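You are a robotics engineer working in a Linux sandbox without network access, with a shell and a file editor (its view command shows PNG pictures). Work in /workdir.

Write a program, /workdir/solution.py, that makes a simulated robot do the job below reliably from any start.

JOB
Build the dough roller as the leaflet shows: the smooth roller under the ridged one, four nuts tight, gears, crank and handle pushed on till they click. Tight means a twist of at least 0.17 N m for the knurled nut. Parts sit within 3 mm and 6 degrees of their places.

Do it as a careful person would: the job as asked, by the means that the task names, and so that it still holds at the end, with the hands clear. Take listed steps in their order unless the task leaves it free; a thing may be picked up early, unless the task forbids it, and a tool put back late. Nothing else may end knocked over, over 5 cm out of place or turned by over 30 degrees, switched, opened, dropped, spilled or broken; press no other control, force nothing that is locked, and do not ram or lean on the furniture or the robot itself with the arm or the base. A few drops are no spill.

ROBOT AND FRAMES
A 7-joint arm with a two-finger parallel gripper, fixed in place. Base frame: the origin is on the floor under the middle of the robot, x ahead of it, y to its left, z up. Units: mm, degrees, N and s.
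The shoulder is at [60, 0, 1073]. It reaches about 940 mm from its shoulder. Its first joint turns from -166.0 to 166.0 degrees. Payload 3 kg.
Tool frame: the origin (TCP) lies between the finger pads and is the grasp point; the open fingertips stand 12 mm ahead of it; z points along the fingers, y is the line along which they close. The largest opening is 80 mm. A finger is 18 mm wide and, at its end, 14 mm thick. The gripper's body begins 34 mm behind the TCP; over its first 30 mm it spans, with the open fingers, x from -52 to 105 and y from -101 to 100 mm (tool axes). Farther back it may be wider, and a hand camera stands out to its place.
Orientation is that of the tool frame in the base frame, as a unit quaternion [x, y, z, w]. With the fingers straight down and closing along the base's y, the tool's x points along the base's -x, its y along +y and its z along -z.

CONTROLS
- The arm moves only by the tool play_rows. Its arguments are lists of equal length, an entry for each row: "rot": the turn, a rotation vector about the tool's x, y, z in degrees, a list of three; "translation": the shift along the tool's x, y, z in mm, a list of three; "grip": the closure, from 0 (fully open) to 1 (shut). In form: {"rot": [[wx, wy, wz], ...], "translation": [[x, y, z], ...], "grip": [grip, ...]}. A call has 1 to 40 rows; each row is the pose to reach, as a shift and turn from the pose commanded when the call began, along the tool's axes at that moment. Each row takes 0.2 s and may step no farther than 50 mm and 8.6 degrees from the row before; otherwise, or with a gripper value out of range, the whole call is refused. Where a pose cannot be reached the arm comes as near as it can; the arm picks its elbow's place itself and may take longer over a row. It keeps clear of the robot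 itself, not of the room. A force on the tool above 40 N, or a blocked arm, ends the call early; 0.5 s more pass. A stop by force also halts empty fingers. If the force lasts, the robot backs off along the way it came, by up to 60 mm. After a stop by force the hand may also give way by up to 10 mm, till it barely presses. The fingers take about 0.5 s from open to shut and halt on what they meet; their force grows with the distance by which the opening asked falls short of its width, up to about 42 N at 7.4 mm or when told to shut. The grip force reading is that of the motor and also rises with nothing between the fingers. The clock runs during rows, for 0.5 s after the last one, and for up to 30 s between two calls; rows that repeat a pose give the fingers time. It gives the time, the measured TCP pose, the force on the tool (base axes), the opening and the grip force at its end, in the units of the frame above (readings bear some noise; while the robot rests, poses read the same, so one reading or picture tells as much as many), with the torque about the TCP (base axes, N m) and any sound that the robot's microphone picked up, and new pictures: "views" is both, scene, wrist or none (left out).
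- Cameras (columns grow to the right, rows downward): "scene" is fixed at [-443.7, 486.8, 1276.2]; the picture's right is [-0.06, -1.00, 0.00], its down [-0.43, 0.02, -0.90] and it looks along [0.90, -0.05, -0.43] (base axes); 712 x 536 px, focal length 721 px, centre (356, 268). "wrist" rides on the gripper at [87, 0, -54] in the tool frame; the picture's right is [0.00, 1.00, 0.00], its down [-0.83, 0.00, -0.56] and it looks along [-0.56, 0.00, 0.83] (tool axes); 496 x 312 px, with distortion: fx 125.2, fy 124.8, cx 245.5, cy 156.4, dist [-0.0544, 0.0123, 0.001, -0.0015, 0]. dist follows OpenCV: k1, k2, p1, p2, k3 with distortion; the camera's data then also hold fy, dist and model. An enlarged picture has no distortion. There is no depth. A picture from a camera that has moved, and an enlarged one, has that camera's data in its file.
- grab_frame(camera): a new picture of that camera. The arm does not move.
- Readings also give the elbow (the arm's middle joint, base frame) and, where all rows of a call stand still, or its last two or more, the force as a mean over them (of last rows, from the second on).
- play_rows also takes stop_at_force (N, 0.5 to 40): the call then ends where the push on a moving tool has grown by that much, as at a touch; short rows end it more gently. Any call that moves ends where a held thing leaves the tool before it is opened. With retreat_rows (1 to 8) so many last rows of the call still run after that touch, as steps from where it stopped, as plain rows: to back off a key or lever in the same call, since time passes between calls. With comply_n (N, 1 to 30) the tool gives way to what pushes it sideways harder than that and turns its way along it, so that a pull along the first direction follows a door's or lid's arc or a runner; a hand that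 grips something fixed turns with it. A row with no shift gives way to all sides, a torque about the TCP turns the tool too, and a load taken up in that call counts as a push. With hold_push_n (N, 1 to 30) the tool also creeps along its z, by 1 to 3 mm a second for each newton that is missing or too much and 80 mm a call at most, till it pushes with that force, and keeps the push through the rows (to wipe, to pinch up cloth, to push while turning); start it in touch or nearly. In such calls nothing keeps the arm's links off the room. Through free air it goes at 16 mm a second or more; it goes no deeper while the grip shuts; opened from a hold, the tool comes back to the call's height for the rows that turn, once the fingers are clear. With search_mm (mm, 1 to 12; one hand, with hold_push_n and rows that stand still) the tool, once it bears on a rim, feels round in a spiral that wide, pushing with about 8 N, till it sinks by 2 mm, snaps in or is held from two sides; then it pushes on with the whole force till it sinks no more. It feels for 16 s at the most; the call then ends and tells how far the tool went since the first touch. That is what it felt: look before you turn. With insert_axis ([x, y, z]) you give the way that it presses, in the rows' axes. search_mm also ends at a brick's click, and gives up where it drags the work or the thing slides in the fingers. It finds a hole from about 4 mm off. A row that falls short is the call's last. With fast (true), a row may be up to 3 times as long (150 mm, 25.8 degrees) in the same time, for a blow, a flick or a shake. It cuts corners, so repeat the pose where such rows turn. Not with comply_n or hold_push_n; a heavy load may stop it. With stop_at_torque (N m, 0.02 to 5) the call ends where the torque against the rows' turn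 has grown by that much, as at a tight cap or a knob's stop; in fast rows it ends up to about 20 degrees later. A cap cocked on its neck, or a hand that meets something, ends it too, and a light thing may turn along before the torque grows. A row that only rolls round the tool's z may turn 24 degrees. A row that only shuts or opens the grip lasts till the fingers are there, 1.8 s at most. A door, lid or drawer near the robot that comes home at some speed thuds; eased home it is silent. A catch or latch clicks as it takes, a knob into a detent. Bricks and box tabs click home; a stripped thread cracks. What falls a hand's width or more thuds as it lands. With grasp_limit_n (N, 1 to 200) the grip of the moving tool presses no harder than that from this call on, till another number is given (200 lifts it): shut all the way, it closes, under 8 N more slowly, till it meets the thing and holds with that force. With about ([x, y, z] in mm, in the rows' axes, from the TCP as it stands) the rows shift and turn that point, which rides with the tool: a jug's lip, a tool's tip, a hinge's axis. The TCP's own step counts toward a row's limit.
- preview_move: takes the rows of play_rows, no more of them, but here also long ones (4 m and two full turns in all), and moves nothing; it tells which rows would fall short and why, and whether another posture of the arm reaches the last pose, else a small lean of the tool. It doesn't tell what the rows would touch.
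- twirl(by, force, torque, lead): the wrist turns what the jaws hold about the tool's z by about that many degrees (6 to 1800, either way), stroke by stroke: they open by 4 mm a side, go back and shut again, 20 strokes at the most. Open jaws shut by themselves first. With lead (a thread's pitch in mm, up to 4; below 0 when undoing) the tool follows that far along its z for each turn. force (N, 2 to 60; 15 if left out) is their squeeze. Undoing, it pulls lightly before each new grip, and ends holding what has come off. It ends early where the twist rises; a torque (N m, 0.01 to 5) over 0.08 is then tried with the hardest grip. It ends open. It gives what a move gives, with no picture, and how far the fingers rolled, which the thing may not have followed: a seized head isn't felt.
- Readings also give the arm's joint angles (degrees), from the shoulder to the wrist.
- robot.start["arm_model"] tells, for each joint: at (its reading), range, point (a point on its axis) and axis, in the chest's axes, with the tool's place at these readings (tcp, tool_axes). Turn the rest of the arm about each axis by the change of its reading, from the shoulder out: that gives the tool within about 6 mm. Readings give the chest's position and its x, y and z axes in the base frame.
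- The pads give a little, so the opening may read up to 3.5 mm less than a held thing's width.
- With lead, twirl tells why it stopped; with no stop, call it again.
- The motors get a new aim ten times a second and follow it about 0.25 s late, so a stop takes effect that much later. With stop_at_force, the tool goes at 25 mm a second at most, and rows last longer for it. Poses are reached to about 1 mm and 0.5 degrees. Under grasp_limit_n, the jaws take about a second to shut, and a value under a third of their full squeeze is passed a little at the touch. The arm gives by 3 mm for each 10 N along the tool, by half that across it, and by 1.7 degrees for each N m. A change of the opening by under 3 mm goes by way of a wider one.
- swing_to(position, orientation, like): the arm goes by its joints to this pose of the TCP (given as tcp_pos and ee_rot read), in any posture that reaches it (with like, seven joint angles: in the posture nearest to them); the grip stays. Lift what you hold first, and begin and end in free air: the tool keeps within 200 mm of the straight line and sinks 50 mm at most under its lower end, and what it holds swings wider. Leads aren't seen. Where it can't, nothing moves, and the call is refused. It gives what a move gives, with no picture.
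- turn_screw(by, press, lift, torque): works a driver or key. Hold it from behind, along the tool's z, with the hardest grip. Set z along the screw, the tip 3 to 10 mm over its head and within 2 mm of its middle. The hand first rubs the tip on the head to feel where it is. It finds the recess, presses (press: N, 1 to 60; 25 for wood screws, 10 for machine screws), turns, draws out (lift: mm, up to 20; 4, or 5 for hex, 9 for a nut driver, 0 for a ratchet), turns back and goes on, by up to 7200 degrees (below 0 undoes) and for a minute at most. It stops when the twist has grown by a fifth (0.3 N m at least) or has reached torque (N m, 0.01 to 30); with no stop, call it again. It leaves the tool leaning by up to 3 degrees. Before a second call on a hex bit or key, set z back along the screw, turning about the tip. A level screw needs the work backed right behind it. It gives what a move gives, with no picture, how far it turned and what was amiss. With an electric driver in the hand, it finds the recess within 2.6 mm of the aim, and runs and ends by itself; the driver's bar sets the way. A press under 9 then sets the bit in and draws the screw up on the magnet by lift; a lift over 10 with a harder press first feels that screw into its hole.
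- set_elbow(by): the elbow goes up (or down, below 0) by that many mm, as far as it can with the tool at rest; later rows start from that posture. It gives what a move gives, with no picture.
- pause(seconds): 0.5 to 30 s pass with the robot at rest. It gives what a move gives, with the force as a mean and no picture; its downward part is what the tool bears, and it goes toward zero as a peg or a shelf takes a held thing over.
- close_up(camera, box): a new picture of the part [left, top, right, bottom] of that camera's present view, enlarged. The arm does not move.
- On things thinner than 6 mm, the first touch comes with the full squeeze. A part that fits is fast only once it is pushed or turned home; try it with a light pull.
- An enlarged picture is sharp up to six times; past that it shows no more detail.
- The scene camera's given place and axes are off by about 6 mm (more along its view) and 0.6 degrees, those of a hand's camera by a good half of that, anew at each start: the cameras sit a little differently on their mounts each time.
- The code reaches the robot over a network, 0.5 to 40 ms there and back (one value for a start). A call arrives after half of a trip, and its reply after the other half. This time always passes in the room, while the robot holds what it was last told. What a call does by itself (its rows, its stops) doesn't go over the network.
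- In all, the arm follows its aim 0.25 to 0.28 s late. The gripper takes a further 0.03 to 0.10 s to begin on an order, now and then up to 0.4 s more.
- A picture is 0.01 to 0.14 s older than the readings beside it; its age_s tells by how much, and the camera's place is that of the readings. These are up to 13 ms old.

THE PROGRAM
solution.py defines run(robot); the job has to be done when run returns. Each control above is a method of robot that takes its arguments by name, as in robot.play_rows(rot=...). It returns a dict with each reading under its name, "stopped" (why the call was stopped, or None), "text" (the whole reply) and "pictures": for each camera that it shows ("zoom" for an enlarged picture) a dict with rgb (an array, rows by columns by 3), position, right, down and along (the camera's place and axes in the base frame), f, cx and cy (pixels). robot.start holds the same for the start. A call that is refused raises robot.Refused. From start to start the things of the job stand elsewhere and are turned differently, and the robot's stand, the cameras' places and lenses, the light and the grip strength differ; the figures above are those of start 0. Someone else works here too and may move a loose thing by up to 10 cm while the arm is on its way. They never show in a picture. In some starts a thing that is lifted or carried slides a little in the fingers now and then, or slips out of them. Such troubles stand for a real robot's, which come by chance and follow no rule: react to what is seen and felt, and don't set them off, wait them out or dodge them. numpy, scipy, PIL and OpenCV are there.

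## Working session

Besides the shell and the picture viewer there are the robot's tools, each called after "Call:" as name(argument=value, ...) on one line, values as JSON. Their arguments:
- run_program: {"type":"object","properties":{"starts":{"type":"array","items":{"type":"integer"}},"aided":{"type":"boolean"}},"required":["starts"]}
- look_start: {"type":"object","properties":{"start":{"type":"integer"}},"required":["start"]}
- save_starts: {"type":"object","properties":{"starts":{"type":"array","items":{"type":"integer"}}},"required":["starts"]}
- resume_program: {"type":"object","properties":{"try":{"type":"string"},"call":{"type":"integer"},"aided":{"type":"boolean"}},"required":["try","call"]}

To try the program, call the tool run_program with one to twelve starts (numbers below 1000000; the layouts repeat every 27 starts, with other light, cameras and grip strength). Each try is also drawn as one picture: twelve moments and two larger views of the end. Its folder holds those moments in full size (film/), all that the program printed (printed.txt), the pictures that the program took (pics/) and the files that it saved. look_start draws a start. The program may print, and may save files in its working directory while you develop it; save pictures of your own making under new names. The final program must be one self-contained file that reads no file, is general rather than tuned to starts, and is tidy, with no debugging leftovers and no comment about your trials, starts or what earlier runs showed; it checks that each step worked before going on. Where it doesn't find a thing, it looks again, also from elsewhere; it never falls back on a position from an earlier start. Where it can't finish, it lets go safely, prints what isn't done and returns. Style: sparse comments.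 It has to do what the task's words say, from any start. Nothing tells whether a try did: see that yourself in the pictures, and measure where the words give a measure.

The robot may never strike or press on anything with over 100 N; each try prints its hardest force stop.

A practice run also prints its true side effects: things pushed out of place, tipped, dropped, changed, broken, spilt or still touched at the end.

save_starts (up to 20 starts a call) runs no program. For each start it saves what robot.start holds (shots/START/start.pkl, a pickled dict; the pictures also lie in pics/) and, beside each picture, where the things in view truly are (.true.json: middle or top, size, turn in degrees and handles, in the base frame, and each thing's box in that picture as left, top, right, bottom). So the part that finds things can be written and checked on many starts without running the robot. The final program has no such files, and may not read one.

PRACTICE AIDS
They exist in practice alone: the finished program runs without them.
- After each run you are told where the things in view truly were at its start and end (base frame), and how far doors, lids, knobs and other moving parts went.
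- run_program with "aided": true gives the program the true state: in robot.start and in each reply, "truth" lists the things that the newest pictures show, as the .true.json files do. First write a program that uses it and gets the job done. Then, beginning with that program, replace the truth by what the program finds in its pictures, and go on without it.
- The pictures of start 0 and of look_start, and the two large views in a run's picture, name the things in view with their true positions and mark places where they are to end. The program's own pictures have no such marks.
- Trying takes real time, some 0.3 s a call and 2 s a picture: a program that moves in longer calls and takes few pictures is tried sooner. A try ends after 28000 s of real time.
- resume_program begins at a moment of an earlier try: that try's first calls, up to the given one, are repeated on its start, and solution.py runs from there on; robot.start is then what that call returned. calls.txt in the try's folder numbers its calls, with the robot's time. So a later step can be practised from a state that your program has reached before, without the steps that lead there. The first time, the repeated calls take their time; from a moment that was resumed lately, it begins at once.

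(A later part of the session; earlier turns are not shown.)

```bash
cd /workdir/dev/src; cat d_view.py e_search.py f_arm.py
```

```text
# ---------------------------------------------------------------- pictures


class View:
    """A picture with its camera; mount corrects the camera's given place."""

    def __init__(self, picture, mount=None, blockers=(), cast=None, to_frame=np.eye(4)):
        self.rgb = np.asarray(picture['rgb'])[..., :3]
        self.height, self.width = self.rgb.shape[:2]
        axes = np.column_stack([picture[k] for k in ('right', 'down', 'along')])
        self.given = to_frame @ pose(picture['position'], Rotation.from_matrix(axes).as_matrix())
        self.focal = np.array([picture['f'], picture.get('fy', picture['f'])], float)
        self.centre = np.array([picture['cx'], picture['cy']], float) - 0.5
        self.dist = np.asarray(picture.get('dist', np.zeros(5)), float)
        self.blockers, self.cast = list(blockers), cast
        self.correct(np.eye(4) if mount is None else mount)
        self._smooth = None

    def correct(self, mount):
        self.T = self.given @ mount
        self.eye = self.T[:3, 3]
        self.to_camera = inv(self.T)

    @property
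    def smooth(self):
        """Brightness and two colour differences."""
        if self._smooth is None:
            mix = np.array([[1 / 3, 1 / 3, 1 / 3], [-1.3, 0, 1.3], [-0.7, 1.4, -0.7]])
            self._smooth = cv2.GaussianBlur(cv2.transform(np.sqrt(self.rgb.astype(np.float32) + 8) * 16, mix), (0, 0), 0.8)
        return self._smooth

    def pixels(self, q):
        """Pixels of points in the camera's frame."""
        xy = q[..., :2] / np.maximum(q[..., 2:], 1.0)
        if self.dist.any():
            k1, k2, p1, p2, k3 = self.dist
            xy = np.clip(xy, -4, 4)
            x, y = xy[..., 0], xy[..., 1]
            r2 = x * x + y * y
            gain = 1 + r2 * (k1 + r2 * (k2 + r2 * k3))
            xy = np.stack([x * gain + 2 * p1 * x * y + p2 * (r2 + 2 * x * x),
                           y * gain + p1 * (r2 + 2 * y * y) + 2 * p2 * x * y], -1)
        return xy * self.focal + self.centre

    def project(self, points):
        return self.pixels(apply(self.to_camera, points))

    def inside(self, uv, margin=3):
        return ((uv > margin) & (uv < np.array([self.width, self.height]) - 1 - margin)).all(-1)

    def rays(self, uv):
        K = np.array([[self.focal[0], 0, self.centre[0]], [0, self.focal[1], self.centre[1]], [0, 0, 1]])
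        xy = cv2.undistortPointsIter(np.asarray(uv, float).reshape(-1, 1, 2), K, self.dist, None, None,
                                     (cv2.TERM_CRITERIA_COUNT, 25, 0)).reshape(-1, 2)
        return unit(np.column_stack([xy, np.ones(len(xy))]) @ self.T[:3, :3].T)

    def blocked(self, points, count=None):
        hidden = np.zeros(len(points), bool)
        for shape, T, grow in self.blockers[:count]:
            back = inv(T)
            hidden |= shape.hides(apply(back, self.eye), apply(back, points), grow)
        return hidden

    def sample(self, image, uv):
        uv = uv.astype(np.float32)
        flat = uv.reshape(len(uv), -1, 2)
        out = cv2.remap(image, flat[..., 0], flat[..., 1], cv2.INTER_LINEAR, borderMode=cv2.BORDER_REPLICATE)
        return out.reshape(uv.shape[:-1] + image.shape[2:])

    def find_edges(self, uv, normals, reach):
        """Offset along each normal to the likeliest edge, and that edge's contrast."""
        steps = np.arange(-2 * int(reach + 3), 2 * int(reach + 3) + 1) * 0.5
        along = normals[:, ::-1] * [1, -1]
        grid = (uv[:, None, None] + steps[None, :, None, None] * normals[:, None, None]
                + np.array([-1.2, 0, 1.2])[None, None, :, None] * along[:, None, None])
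        profile = self.sample(self.smooth, grid).mean(2)
        slope = np.linalg.norm(profile[:, 2:] - profile[:, :-2], axis=2)
        left, mid, right = slope[:, :-2], slope[:, 1:-1], slope[:, 2:]
        at = steps[2:-2]
        merit = np.where((mid >= left) & (mid > right), np.sqrt(mid), 0) * np.exp(-(at / reach) ** 2)
        i, best = np.arange(len(uv)), merit.argmax(1)
        l, m, r = left[i, best], mid[i, best], right[i, best]
        fine = np.clip(0.25 * (r - l) / np.maximum(2 * m - l - r, 1e-3), -0.25, 0.25)
        return at[best] + fine, np.where(merit[i, best] > 0, m, 0)


def seen_edges(view, shape, M, world=None):
    """The shape's edge points that the view shows; M takes the shape to the camera."""
    points, ways, weights = shape.outline(inv(M)[:3, 3])
    q = apply(M, points)
    uv = view.pixels(q)
    along = view.pixels(apply(M, points + 0.1 * ways)) - uv
    keep = view.inside(uv) & (q[:, 2] > 10) & (np.linalg.norm(along, axis=1) > 0.025 * view.focal[0] / np.abs(q[:, 2]))
    if view.blockers and keep.any():
        keep &= ~view.blocked(apply(view.T, q))
    return points[keep], uv[keep], unit(along[keep])[:, ::-1] * [1, -1], weights[keep]


class Fit:
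    """Parameters x, the share of edges found, their spread in pixels, and how well x is fixed."""

    def __init__(self, x, share, spread, count, sigma):
        self.x, self.share, self.spread, self.count, self.sigma = x, share, spread, count, sigma


def fit_edges(terms, loose, reaches=(4, 3, 2, 1.2, 0.8, 0.6), x0=None):
    """Fits parameters to edges. A term is (view, shape, f), where f(x) takes the shape to the camera."""
    loose = np.asarray(loose, float)
    x = np.zeros(len(loose)) if x0 is None else np.array(x0, float)
    result = Fit(x, 0.0, 9.0, 0, loose)
    for reach in reaches:
        J, e, w, prior, scale = [], [], [], [], []
        for view, shape, place in terms:
            M = place(x)
            points, uv, normals, weights = seen_edges(view, shape, M)
            if len(points) < 3:
                continue
            pixels = max(1.5, reach * view.focal[0] / np.median(apply(M, points)[:, 2]))
            offset, contrast = view.find_edges(uv, normals, min(pixels, 30))
            J.append(np.column_stack([((view.pixels(apply(place(x + d), points)) - uv) * normals).sum(1) / 0.01
                                      for d in 0.01 * np.eye(len(x))]))
            e.append(offset)
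            w.append(weights * np.clip((contrast - 0.8) / 4, 0, 1))
            prior.append(weights)
            scale.append(np.full(len(uv), pixels))
        if not J:
            return result
        J = np.vstack(J)
        e, w, prior, scale = (np.concatenate(a) for a in (e, w, prior, scale))
        dx = np.zeros(len(x))
        for width in (1.0, 0.6, 0.35, 0.35):
            robust = w / (1 + ((e - J @ dx) / np.maximum(width * scale, 0.7)) ** 2) ** 2
            H = (J.T * robust) @ J / 4 + np.diag(loose ** -2.0)
            dx = np.linalg.solve(H, J.T @ (robust * e) / 4 - x / loose ** 2)
        x = x + dx
        left = np.abs(e - J @ dx)
        near = np.clip(2.0 - left, 0, 1)
        result = Fit(x, float((w * near).sum() / prior.sum()),
                     float(np.sqrt((w * near * left ** 2).sum() / max((w * near).sum(), 1e-9))),
                     int(len(e)), np.sqrt(np.diag(np.linalg.inv(H))))
    return result


def fit_pose(views, shape, T, loose=(8, 8, 8, 8, 8, 8), frame=None, **options):
    """Refines the pose T; loose gives the freedom along and about the axes of frame."""
    axes = np.eye(3) if frame is None else frame[:3, :3]

    def moved(x):
        return pose(T[:3, 3] + axes @ x[:3], turn(axes @ x[3:6]) @ T[:3, :3])

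    result = fit_edges([(v, shape, lambda x, v=v: v.to_camera @ moved(x)) for v in views], loose, **options)
    result.T = moved(result.x)
    return result


# ---------------------------------------------------------------- finding things


def colours(view):
    """Masks of the kit's colours, taken against the colour of the board."""
    if not hasattr(view, 'masks'):
        rgb = cv2.GaussianBlur(view.rgb.astype(np.float32), (0, 0), 0.7)
        few = rgb[::3, ::3].reshape(-1, 3)
        top, low = few.max(1), few.min(1)
        pale = (top - low < 0.35 * top) & (top < 250) & (top > 0.5 * np.percentile(top, 90))
        white = np.median(few[pale], axis=0) if pale.mean() > 0.03 else np.full(3, 180.0)
        if view.cast is not None:
            white = view.cast * white.mean()
        glare = rgb.max(2) > 247
        rgb = (rgb / white).astype(np.float32)
        hue, sat, value = cv2.split(cv2.cvtColor(rgb, cv2.COLOR_RGB2HSV))
        hue = np.where(hue > 300, hue - 360, hue)
        pale = (sat < 0.3) & (value > 0.25) | glare & (sat < 0.4)
        view.masks = {
            'green': (hue > 95) & (hue < 176) & (sat > 0.17),
            'yellow': (hue > 34) & (hue < 80) & (sat > 0.33),
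            'red': (hue < 12) & (sat > 0.3),
            'brown': (hue > 9) & (hue < 35) & (sat > 0.22),
            'black': (value < 0.5) & ((sat < 0.35) | (value < 0.15)),
            'white': pale & (value > 0.55),
            'steel': pale & (glare | (rgb[..., 2] - rgb[..., 0] > 0.03 * value)),
        }
    return view.masks


def silhouette(view, shape, T, scale=1.0):
    mask = np.zeros((int(view.height * scale), int(view.width * scale)), np.uint8)
    for hull in shape.hulls:
        q = apply(view.to_camera @ T, hull)
        if (q[:, 2] > 10).all():
            uv = np.clip(view.pixels(q) * scale, -4000, 4000)
            cv2.fillConvexPoly(mask, cv2.convexHull(np.round(uv * 8).astype(np.int32)), 1, shift=3)
    return mask.astype(bool)


def edge_maps(view, level):
    """For each of eight directions, how near each pixel lies to such an edge; level 0 is the coarser."""
    if not hasattr(view, 'maps'):
        gx, gy = (np.array(cv2.split(cv2.Sobel(view.smooth, cv2.CV_32F, *d, scale=1 / 8))) for d in ((1, 0), (0, 1)))
        xx, xy, yy = (gx * gx).sum(0), (gx * gy).sum(0), (gy * gy).sum(0)
        size, normal = np.sqrt(xx + yy), 0.5 * np.arctan2(2 * xy, xx - yy)
        u, v = np.meshgrid(np.arange(view.width, dtype=np.float32), np.arange(view.height, dtype=np.float32))
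        sides = [cv2.remap(size, u + k * np.cos(normal), v + k * np.sin(normal), cv2.INTER_LINEAR) for k in (-1, 1)]
        strength = np.clip(size - 0.7, 0, None) * (size >= np.maximum(*sides))
        strength = strength / (strength + 1.5)
        cos, sin = np.cos(2 * normal), np.sin(2 * normal)
        view.maps = np.zeros((2, 8, view.height // 2, view.width // 2), np.uint8)
        for k in range(8):
            square = np.square((1 - cos * np.float32(np.cos(k * np.pi / 4)) - sin * np.float32(np.sin(k * np.pi / 4))) / 2)
            layer = (255 * strength * square * square).astype(np.uint8)
            layer = cv2.dilate(layer, np.ones((2, 2), np.uint8), anchor=(0, 0))[::2, ::2][:view.height // 2, :view.width // 2]
            for i, falls in enumerate(((0.92, 0.8, 0.6, 0.35), (0.55, 0.2))):
                view.maps[i, k] = np.max([layer] + [fall * cv2.dilate(layer, cv2.getStructuringElement(cv2.MORPH_ELLIPSE, (2 * r + 3,) * 2))
                                                    for r, fall in enumerate(falls)], axis=0)
    return view.maps[level]


def sphere(count):
    k = np.arange(count) + 0.5
    z = 1 - 2 * k / count
    return np.column_stack([np.sqrt(1 - z * z) * np.cos(2.39996 * k), np.sqrt(1 - z * z) * np.sin(2.39996 * k), z])


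SIGHTS = sphere(140)


def template(kind):
    """For each of SIGHTS, rows of an edge point, its direction, a point on the paint and one just beside the part."""
    if not hasattr(kind, 'template'):
        shape, rows, dice = kind.shape, [], np.random.default_rng(0)
        for sight in SIGHTS:
            eye = shape.middle + 350 * sight
            points, ways, weights = shape.outline(eye)
            normals = np.cross(ways, sight)
            total = np.cumsum(weights * np.linalg.norm(normals, axis=1))
            i = np.searchsorted(total, (np.arange(60) + 0.5) / 60 * total[-1])
            beside = np.vstack([points + 6 * unit(normals), points - 6 * unit(normals)])
            beside = beside[~shape.hides(eye, eye + 2 * (beside - eye), 3.0)]
            rows.append(np.stack([points[i], ways[i], dice.choice(kind.paint, 60), dice.choice(beside, 60)], 1))
        kind.template = np.array(rows, np.float32)
    return kind.template


def in_view(view, points):
    q = apply(view.to_camera, points)
    uv = view.pixels(q)
    seen = view.inside(uv, 1) & (q[..., 2] > 20)
    uv = np.where(seen[..., None], uv + 0.5, 0).astype(int)
    return uv, seen & ~covered(view)[uv[..., 1], uv[..., 0]]


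def covered(view):
    """Pixels that show the hand."""
    if not hasattr(view, 'cover'):
        view.cover = np.zeros((view.height, view.width), bool)
        if view.blockers:
            grid = np.dstack(np.meshgrid(np.arange(2, view.width + 2, 4), np.arange(2, view.height + 2, 4)))
            hidden = view.blocked(view.eye + 400 * view.rays(grid), 1).reshape(grid.shape[:2])
            view.cover = np.kron(hidden, np.ones((4, 4), bool))[:view.height, :view.width]
    return view.cover


def colour_score(views, colour, points):
    """For each set of points, the share that has this colour in the views that show it."""
    hits, looks = np.zeros(len(points)), np.zeros(len(points))
    for view in views:
        uv, seen = in_view(view, points)
        hits += (colours(view)[colour][uv[..., 1], uv[..., 0]] & seen).mean(1)
        looks += seen.mean(1)
    return hits / (looks + 0.1)


def match(views, kind, R, p, level=1, stride=1):
    """For each pose (R, p), how well edges and colour agree with such a part."""
    sums = np.zeros((6, len(p)))
    samples = template(kind)[:, ::stride]
    for view in views:
        maps, mask = edge_maps(view, level), colours(view)[kind.colour]
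        shown = np.flatnonzero(in_view(view, p + R @ kind.shape.middle)[1])
        for i in np.array_split(shown, len(shown) // 2000 + 1) if len(shown) else ():
            turned = (view.to_camera[:3, :3] @ R[i]).astype(np.float32)
            origin = apply(view.to_camera, p[i]).astype(np.float32)[:, None]
            rows = samples[(-(origin @ turned)[:, 0] @ SIGHTS.T).argmax(1)]
            rows = (turned @ rows.reshape(len(i), -1, 3).transpose(0, 2, 1)).reshape(len(i), 3, -1, 4).transpose(1, 3, 0, 2)
            q = rows[:, [0, 2, 3]] + origin.T[:, None, 0, :, None]
            xy = q[:2] / np.maximum(q[2], 1)
            along = rows[:2, 1] - xy[:, 0] * rows[2, 1]
            way = (np.arctan2(along[1], along[0]) * np.float32(8 / np.pi) + 16.5).astype(np.int32) & 7
            u, v = ((xy[k] * np.float32(view.focal[k]) + np.float32(view.centre[k] + 0.5)).astype(np.int32) for k in (0, 1))
            seen = (u > 0) & (u < view.width - 1) & (v > 0) & (v < view.height - 1)
            u, v = u * seen, v * seen
            seen &= ~covered(view)[v, u]
            edges = (maps[way, v[0] >> 1, u[0] >> 1] - np.float32(0.4) * maps[way ^ 4, v[0] >> 1, u[0] >> 1]) / 255
            sums[0, i] += (edges * seen[0]).mean(1)
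            sums[1:3, i] += (mask[v[1:], u[1:]] & seen[1:]).mean(2)
            sums[3:, i] += seen.mean(2)
    edges, paint, spill = sums[:3] / (sums[3:] + [[0.4], [0.05], [0.05]])
    return edges * paint * (1 if kind.colour == 'white' else 1 - 0.7 * spill)


def distinct(score, R, p, count, apart):
    """The best poses that differ from each other."""
    order, chosen = np.argsort(-score)[:40 * count], []
    while len(order) and len(chosen) < count:
        i = order[0]
        chosen.append(i)
        order = order[(np.linalg.norm(p[order] - p[i], axis=1) > apart) | (np.abs(R[order] - R[i]).max((1, 2)) > 0.4)]
    return R[chosen], p[chosen]


def polish(views, kind, R, p, level, steps, lean):
    """Random descent from each pose."""
    dice = np.random.default_rng(0)
    for step in steps:
        tries = 24
        x = dice.normal(size=(len(p), tries, 6)) * step * np.array([1, 1, 0.7, *np.array([lean, lean, 1]) / kind.shape.radius])
        x[:, 0] = 0
        x = x.reshape(-1, 6)
        Rs = Rotation.from_rotvec(x[:, 3:]).as_matrix() @ np.repeat(R, tries, 0)
        ps = np.repeat(p, tries, 0) + x[:, :3]
        score = match(views, kind, Rs, ps, level, 2 - level).reshape(-1, tries)
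        best = score.argmax(1) + tries * np.arange(len(p))
        R, p = Rs[best], ps[best]
    return score.max(1), R, p


def search(views, kind, spots, rests, heights):
    """Likely poses of a kind that rests in one of these ways, near these spots of its support."""
    Rs, ps = [], []
    for (up, lift, period), height in itertools.product(rests, heights):
        centres = spots + (lift + height) * Z
        centres = centres[colour_score(views, kind.colour, centres[:, None]) > 0.45]
        turns = np.array([turn(Z, a) @ align(up, Z) for a in np.linspace(0, period, int(period * kind.shape.radius / 900) + 1, endpoint=False)])
        Rs.append(np.tile(turns, (len(centres), 1, 1)))
        ps.append(np.repeat(centres, len(turns), 0) - Rs[-1] @ kind.paint.mean(0))
    R, p = np.vstack(Rs), np.vstack(ps)
    if not len(p):
        return []
    for stride, count in ((6, 6000), (2, 600)):
        best = np.argsort(-match(views, kind, R, p, 0, stride))[:count]
        R, p = R[best], p[best]
    R, p = distinct(match(views, kind, R, p, 0), R, p, 30, 12)
    R, p = distinct(*polish(views, kind, R, p, 0, (3, 3, 2), 0.7), 16, 8)
    R, p = distinct(*polish(views, kind, R, p, 1, (2, 2, 1.5, 1), 0.7), 10, 8)
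    return [pose(a, b) for a, b in zip(p, R)]


def green_blobs(view):
    green = cv2.morphologyEx(colours(view)['green'].astype(np.uint8), cv2.MORPH_CLOSE, np.ones((3, 3), np.uint8))
    green = cv2.morphologyEx(green, cv2.MORPH_OPEN, np.ones((3, 3), np.uint8))
    count, labels, stats, centres = cv2.connectedComponentsWithStats(green)
    order = 1 + np.argsort(-stats[1:, cv2.CC_STAT_AREA])[:8]
    return [(labels == i, view.rays(centres[i])[0]) for i in order if stats[i, cv2.CC_STAT_AREA] > 150]


def find_base(views, shoulder):
    """Rough poses of the green base, likeliest first, from its outline in two pictures."""
    plate = Shape().box((-100, -75, 0), (100, 75, PLATE), edges=False).done()
    found = []
    for pair in itertools.product(*map(green_blobs, views)):
        off_ray = [np.eye(3) - np.outer(ray, ray) for _, ray in pair]
        middle = np.linalg.solve(sum(off_ray), sum(P @ v.eye for P, v in zip(off_ray, views)))
        if max(norm(P @ (middle - v.eye)) for P, v in zip(off_ray, views)) > 45 or norm(middle - shoulder) > 1000:
            continue

        def overlap(x):
            masks = [silhouette(v, plate, pose(x[:3], turn(Z, x[3]))) for v in views]
            return np.mean([(mask & blob).sum() / (mask | blob).sum() for mask, (blob, _) in zip(masks, pair)])

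        x = max((np.array([*(middle - 10 * Z), yaw]) for yaw in range(0, 180, 10)), key=overlap)
        score = overlap(x)
        for step in (8, 8, 4, 4, 2) if score > 0.3 else ():
            for d in np.vstack([np.eye(4), -np.eye(4)]):
                trial = overlap(x + step * d)
                if trial > score:
                    x, score = x + step * d, trial
        facing = turn(Z, x[3]) @ Y @ (x[:3] - shoulder) > 0
        found.append((score, pose(x[:3], turn(Z, x[3] + (0 if facing else 180)))))
    return sorted(found, key=lambda f: -f[0])
# ---------------------------------------------------------------- arm

CAMERA = np.array([87.0, 0.0, -53.0])
SIGHT = unit([-0.56, 0.0, 0.83])
BODY = [((-20, -103, -128), (20, 103, -34)), ((-44, -44, -255), (44, 44, -100)), ((-32, -32, -100), (32, 32, -86)),
        ((-52, -17, -85), (-29, 17, -39)), ((69, -15, -82), (107, 15, -41)),
        ((28, -6, -100), (52, 6, -75)), ((50, -6, -90), (76, 6, -64))]


def hand_boxes(opening):
    """Low and high corners of the hand's boxes in the tool's frame; the first four are the fingers."""
    w = opening / 2
    fingers = [((-9, w, -8), (9, w + 14, 12)), ((-9, -w - 14, -8), (9, -w, 12)),
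               ((-10.5, w + 1, -34), (10.5, w + 26, -8)), ((-10.5, -w - 26, -34), (10.5, -w - 1, -8))]
    return np.array(fingers + BODY, float)


def hand_shape(opening):
    s = Shape()
    for lo, hi in hand_boxes(opening)[:5]:
        s.box(lo, hi, edges=False)
    return s.done()


def spin_of(T):
    """The heading that the hand's camera would look along with the lean taken out."""
    x, z = T[..., :3, 0], T[..., :3, 2]
    return heading((z - Z) * x[..., 2:] / (z[..., 2:] - 1) - x)


def tool_axes(spin, lean=(0, 0, 0)):
    return turn(lean) @ turn(Z, spin) @ DOWN


class Kinematics:
    """The arm's joints, in the frame that to_frame leads to from the robot's."""

    def __init__(self, start, to_frame):
        model = start['arm_model']
        chest = to_frame @ pose(start['chest position'], np.array(start['chest axes']).T)
        self.rest = np.array(model['at'], float)
        self.range = np.array(model['range'], float)
        self.range[3, 0] = 30.0
        self.points = apply(chest, model['point'])
        self.axes = unit(np.array(model['axis']) @ chest[:3, :3].T)
        self.tool = to_frame @ pose(start['tcp_pos'], Rotation.from_quat(start['ee_rot']).as_matrix())
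        self.shoulder, self.ahead = self.points[0], heading(chest[:3, 0])

    def forward(self, q):
        R, t = np.tile(np.eye(3), (len(q), 1, 1)), np.zeros((len(q), 3))
        points, axes = [], []
        for j in range(7):
            points.append(R @ self.points[j] + t)
            axes.append(R @ self.axes[j])
            R = R @ Rotation.from_rotvec(np.radians(q[:, j] - self.rest[j])[:, None] * self.axes[j]).as_matrix()
            t = points[-1] - R @ self.points[j]
        return R @ self.tool[:3, :3], R @ self.tool[:3, 3] + t, np.stack(points, 1), np.stack(axes, 1)

    def solve(self, poses):
        """Joint angles, room to the joints' ends (below 0: out of reach), and the joints' places."""
        poses = np.asarray(poses).reshape(-1, 4, 4)
        q = np.tile([0.0, 25, 0, 105, 0, 50, 0], (len(poses), 1))
        azimuth = heading(poses[:, :3, 3] - 150 * poses[:, :3, 2] - self.shoulder)
        q[:, 0] = wrap(azimuth - self.ahead)
        q[:, 6] = wrap(azimuth - spin_of(poses) + 45) - 45
        ease = np.array([1, 1, 0.6, 1, 1, 1, 1])
        for _ in range(20):
            R, p, points, axes = self.forward(q)
            miss = np.hstack([(poses[:, :3, 3] - p) / 300,
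                              Rotation.from_matrix(poses[:, :3, :3] @ R.transpose(0, 2, 1)).as_rotvec()])
            J = np.concatenate([np.cross(axes, p[:, None] - points) / 300, axes], 2) * ease[:, None]
            step = np.degrees(J @ np.linalg.solve(J.transpose(0, 2, 1) @ J + 1e-3 * np.eye(6), miss[..., None]))[..., 0] * ease
            q = np.clip(q + step / np.maximum(1, np.abs(step).max(1, keepdims=True) / 20), *self.range.T)
        room = np.minimum(q - self.range[:, 0], self.range[:, 1] - q).min(1)
        error = 300 * np.linalg.norm(miss, axis=1)
        return q, np.where(error < 1, room, -error), points


def between(A, B, count):
    turning = rotvec(B[:3, :3] @ A[:3, :3].T)
    return [pose(A[:3, 3] + k * (B[:3, 3] - A[:3, 3]), turn(turning * k) @ A[:3, :3])
            for k in (np.arange(count) + 1) / count]


def line(A, B, step=40.0):
    return between(A, B, int(max(norm(B[:3, 3] - A[:3, 3]) / step, norm(rotvec(inv(A) @ B)) / 8)) + 1)


class Arm:
    """The robot's arm and hand camera, with poses in a frame of choice."""

    def __init__(self, robot):
        self.robot = robot
        self.camera = View(robot.start['pictures']['wrist'])
        self.mount, self.cast = np.eye(4), None
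        self.reply, self.heard = robot.start, ''
        self.first = robot.start  # dev
        self.to_frame = np.eye(4)
        self.rebase(np.eye(4))
        self.aim_opening(self.width)

    def rebase(self, T):
        self.to_frame = inv(T) @ self.to_frame
        self.kinematics = Kinematics(self.robot.start, self.to_frame)
        self.take(self.reply)

    def take(self, reply):
        self.reply = reply
        self.T = self.to_frame @ pose(reply['tcp_pos'], Rotation.from_quat(reply['ee_rot']).as_matrix())
        self.width = reply['grip_width']
        self.force = self.to_frame[:3, :3] @ reply['wrist_force']
        self.q = np.array(reply['joint angles'], float)
        self.stopped = reply.get('stopped')
        self.text = reply.get('text', '').lower()
        self.heard += self.text
        return not self.stopped

    def play(self, poses, **options):
        """Runs through these tool poses; false if the robot stopped on the way."""
        while poses:
            back = inv(self.T)
            rows, poses = [back @ T for T in poses[:40]], poses[40:]
            if not self.take(self.robot.play_rows(rot=[rotvec(D).tolist() for D in rows],
                                                  translation=[D[:3, 3].tolist() for D in rows],
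                                                  grip=[self.closure] * len(rows), **options)):
                return False
            if poses:
                poses = line(self.T, poses[0], 20) + poses[1:]
        return True

    def move(self, T, step=40.0, **options):
        return self.play(line(self.T, T, step), **options)

    def shift(self, d, step=40.0, **options):
        return self.move(shifted(self.T, d), step, **options)

    def off(self, T):
        return norm(T[:3, 3] - self.T[:3, 3]), norm(rotvec(inv(T) @ self.T))

    def settle(self, T, within=0.8, tries=3):
        for _ in range(tries):
            far, turned = self.off(T)
            if far < within and turned < 0.4:
                return
            self.move(T, 15)

    def aim_opening(self, opening):
        self.closure = float(np.clip(1 - opening / 80, 0, 1))

    def grip(self, opening, **options):
        self.aim_opening(opening)
        self.play([self.T], **options)

    def reaches(self, T, room=3.0):
        return self.kinematics.solve(T)[1].min() > room

    def travel(self, T, height):
        """Up to that height, round the shoulder, and down to T."""
        over = raised(T, height)
        return ((self.T[2, 3] > height - 3 or self.move(raised(self.T, height), 30))
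                and self.play(self.arc(self.T, over)) and (T[2, 3] > height - 3 or self.move(T, 30)))

    def arc(self, A, B):
        centre = self.kinematics.shoulder
        ends = []
        for T, near in ((A, -self.q[6]), (B, -self.kinematics.solve(B)[0][0, 6])):
            d = T[:3, 3] - centre
            azimuth = self.kinematics.ahead + wrap(heading(d) - self.kinematics.ahead)
            lean = turn(Z, -azimuth) @ rotvec(align(-Z, T[:3, 2]))
            ends.append(np.array([azimuth, norm(d[:2]), d[2], near + wrap(spin_of(T) - azimuth - near), *lean]))

        def at(k):
            s = ends[0] + k * (ends[1] - ends[0])
            about = turn(Z, s[0])
            return pose(centre + about @ [s[1], 0, s[2]], about @ tool_axes(s[3], s[4:]))

        probe = [at(k) for k in np.linspace(0, 1, 7)]
        need = max(max(norm(a[:3, 3] - b[:3, 3]) / 44, norm(rotvec(inv(a) @ b)) / 8) for a, b in zip(probe, probe[1:]))
        steps = np.ones(int(6 * need) + 1)
        if len(steps) > 1:
            steps = np.concatenate([[0.5], steps[1:], [0.5]])
        return [at(k) for k in np.cumsum(steps) / steps.sum()]

    def view(self, picture):
        view = View(picture, self.mount, [(hand_shape(self.width), self.T, 1.5)], self.cast, self.to_frame)
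        view.hand = (self.T, self.width)  # dev
        return view

    def wide_picture(self):
        return self.view(self.robot.grab_frame(camera='wrist')['pictures']['wrist'])

    def picture(self, points, zoom=6.0):
        """An enlarged picture of the hand's camera round these points."""
        q = (apply(inv(self.T), points) - CAMERA) @ np.column_stack([Y, np.cross(SIGHT, Y), SIGHT])
        xy = q[:, :2] / np.maximum(q[:, 2:], 20)
        r2 = np.minimum((xy ** 2).sum(1, keepdims=True), 4)
        camera = self.camera
        uv = xy * (1 + r2 * (camera.dist[0] + r2 * camera.dist[1])) * camera.focal + camera.centre
        size = np.array([camera.width, camera.height], float)
        uv = np.clip(uv, 0, size)
        half = size / 2 * np.clip((np.ptp(uv, axis=0) / size).max(), 1 / zoom, 0.95)
        middle = np.clip((uv.min(0) + uv.max(0)) / 2, half, size - half)
        reply = self.robot.close_up(camera='wrist', box=[*(middle - half).tolist(), *(middle + half).tolist()])
        return self.view(reply['pictures']['zoom'])
```

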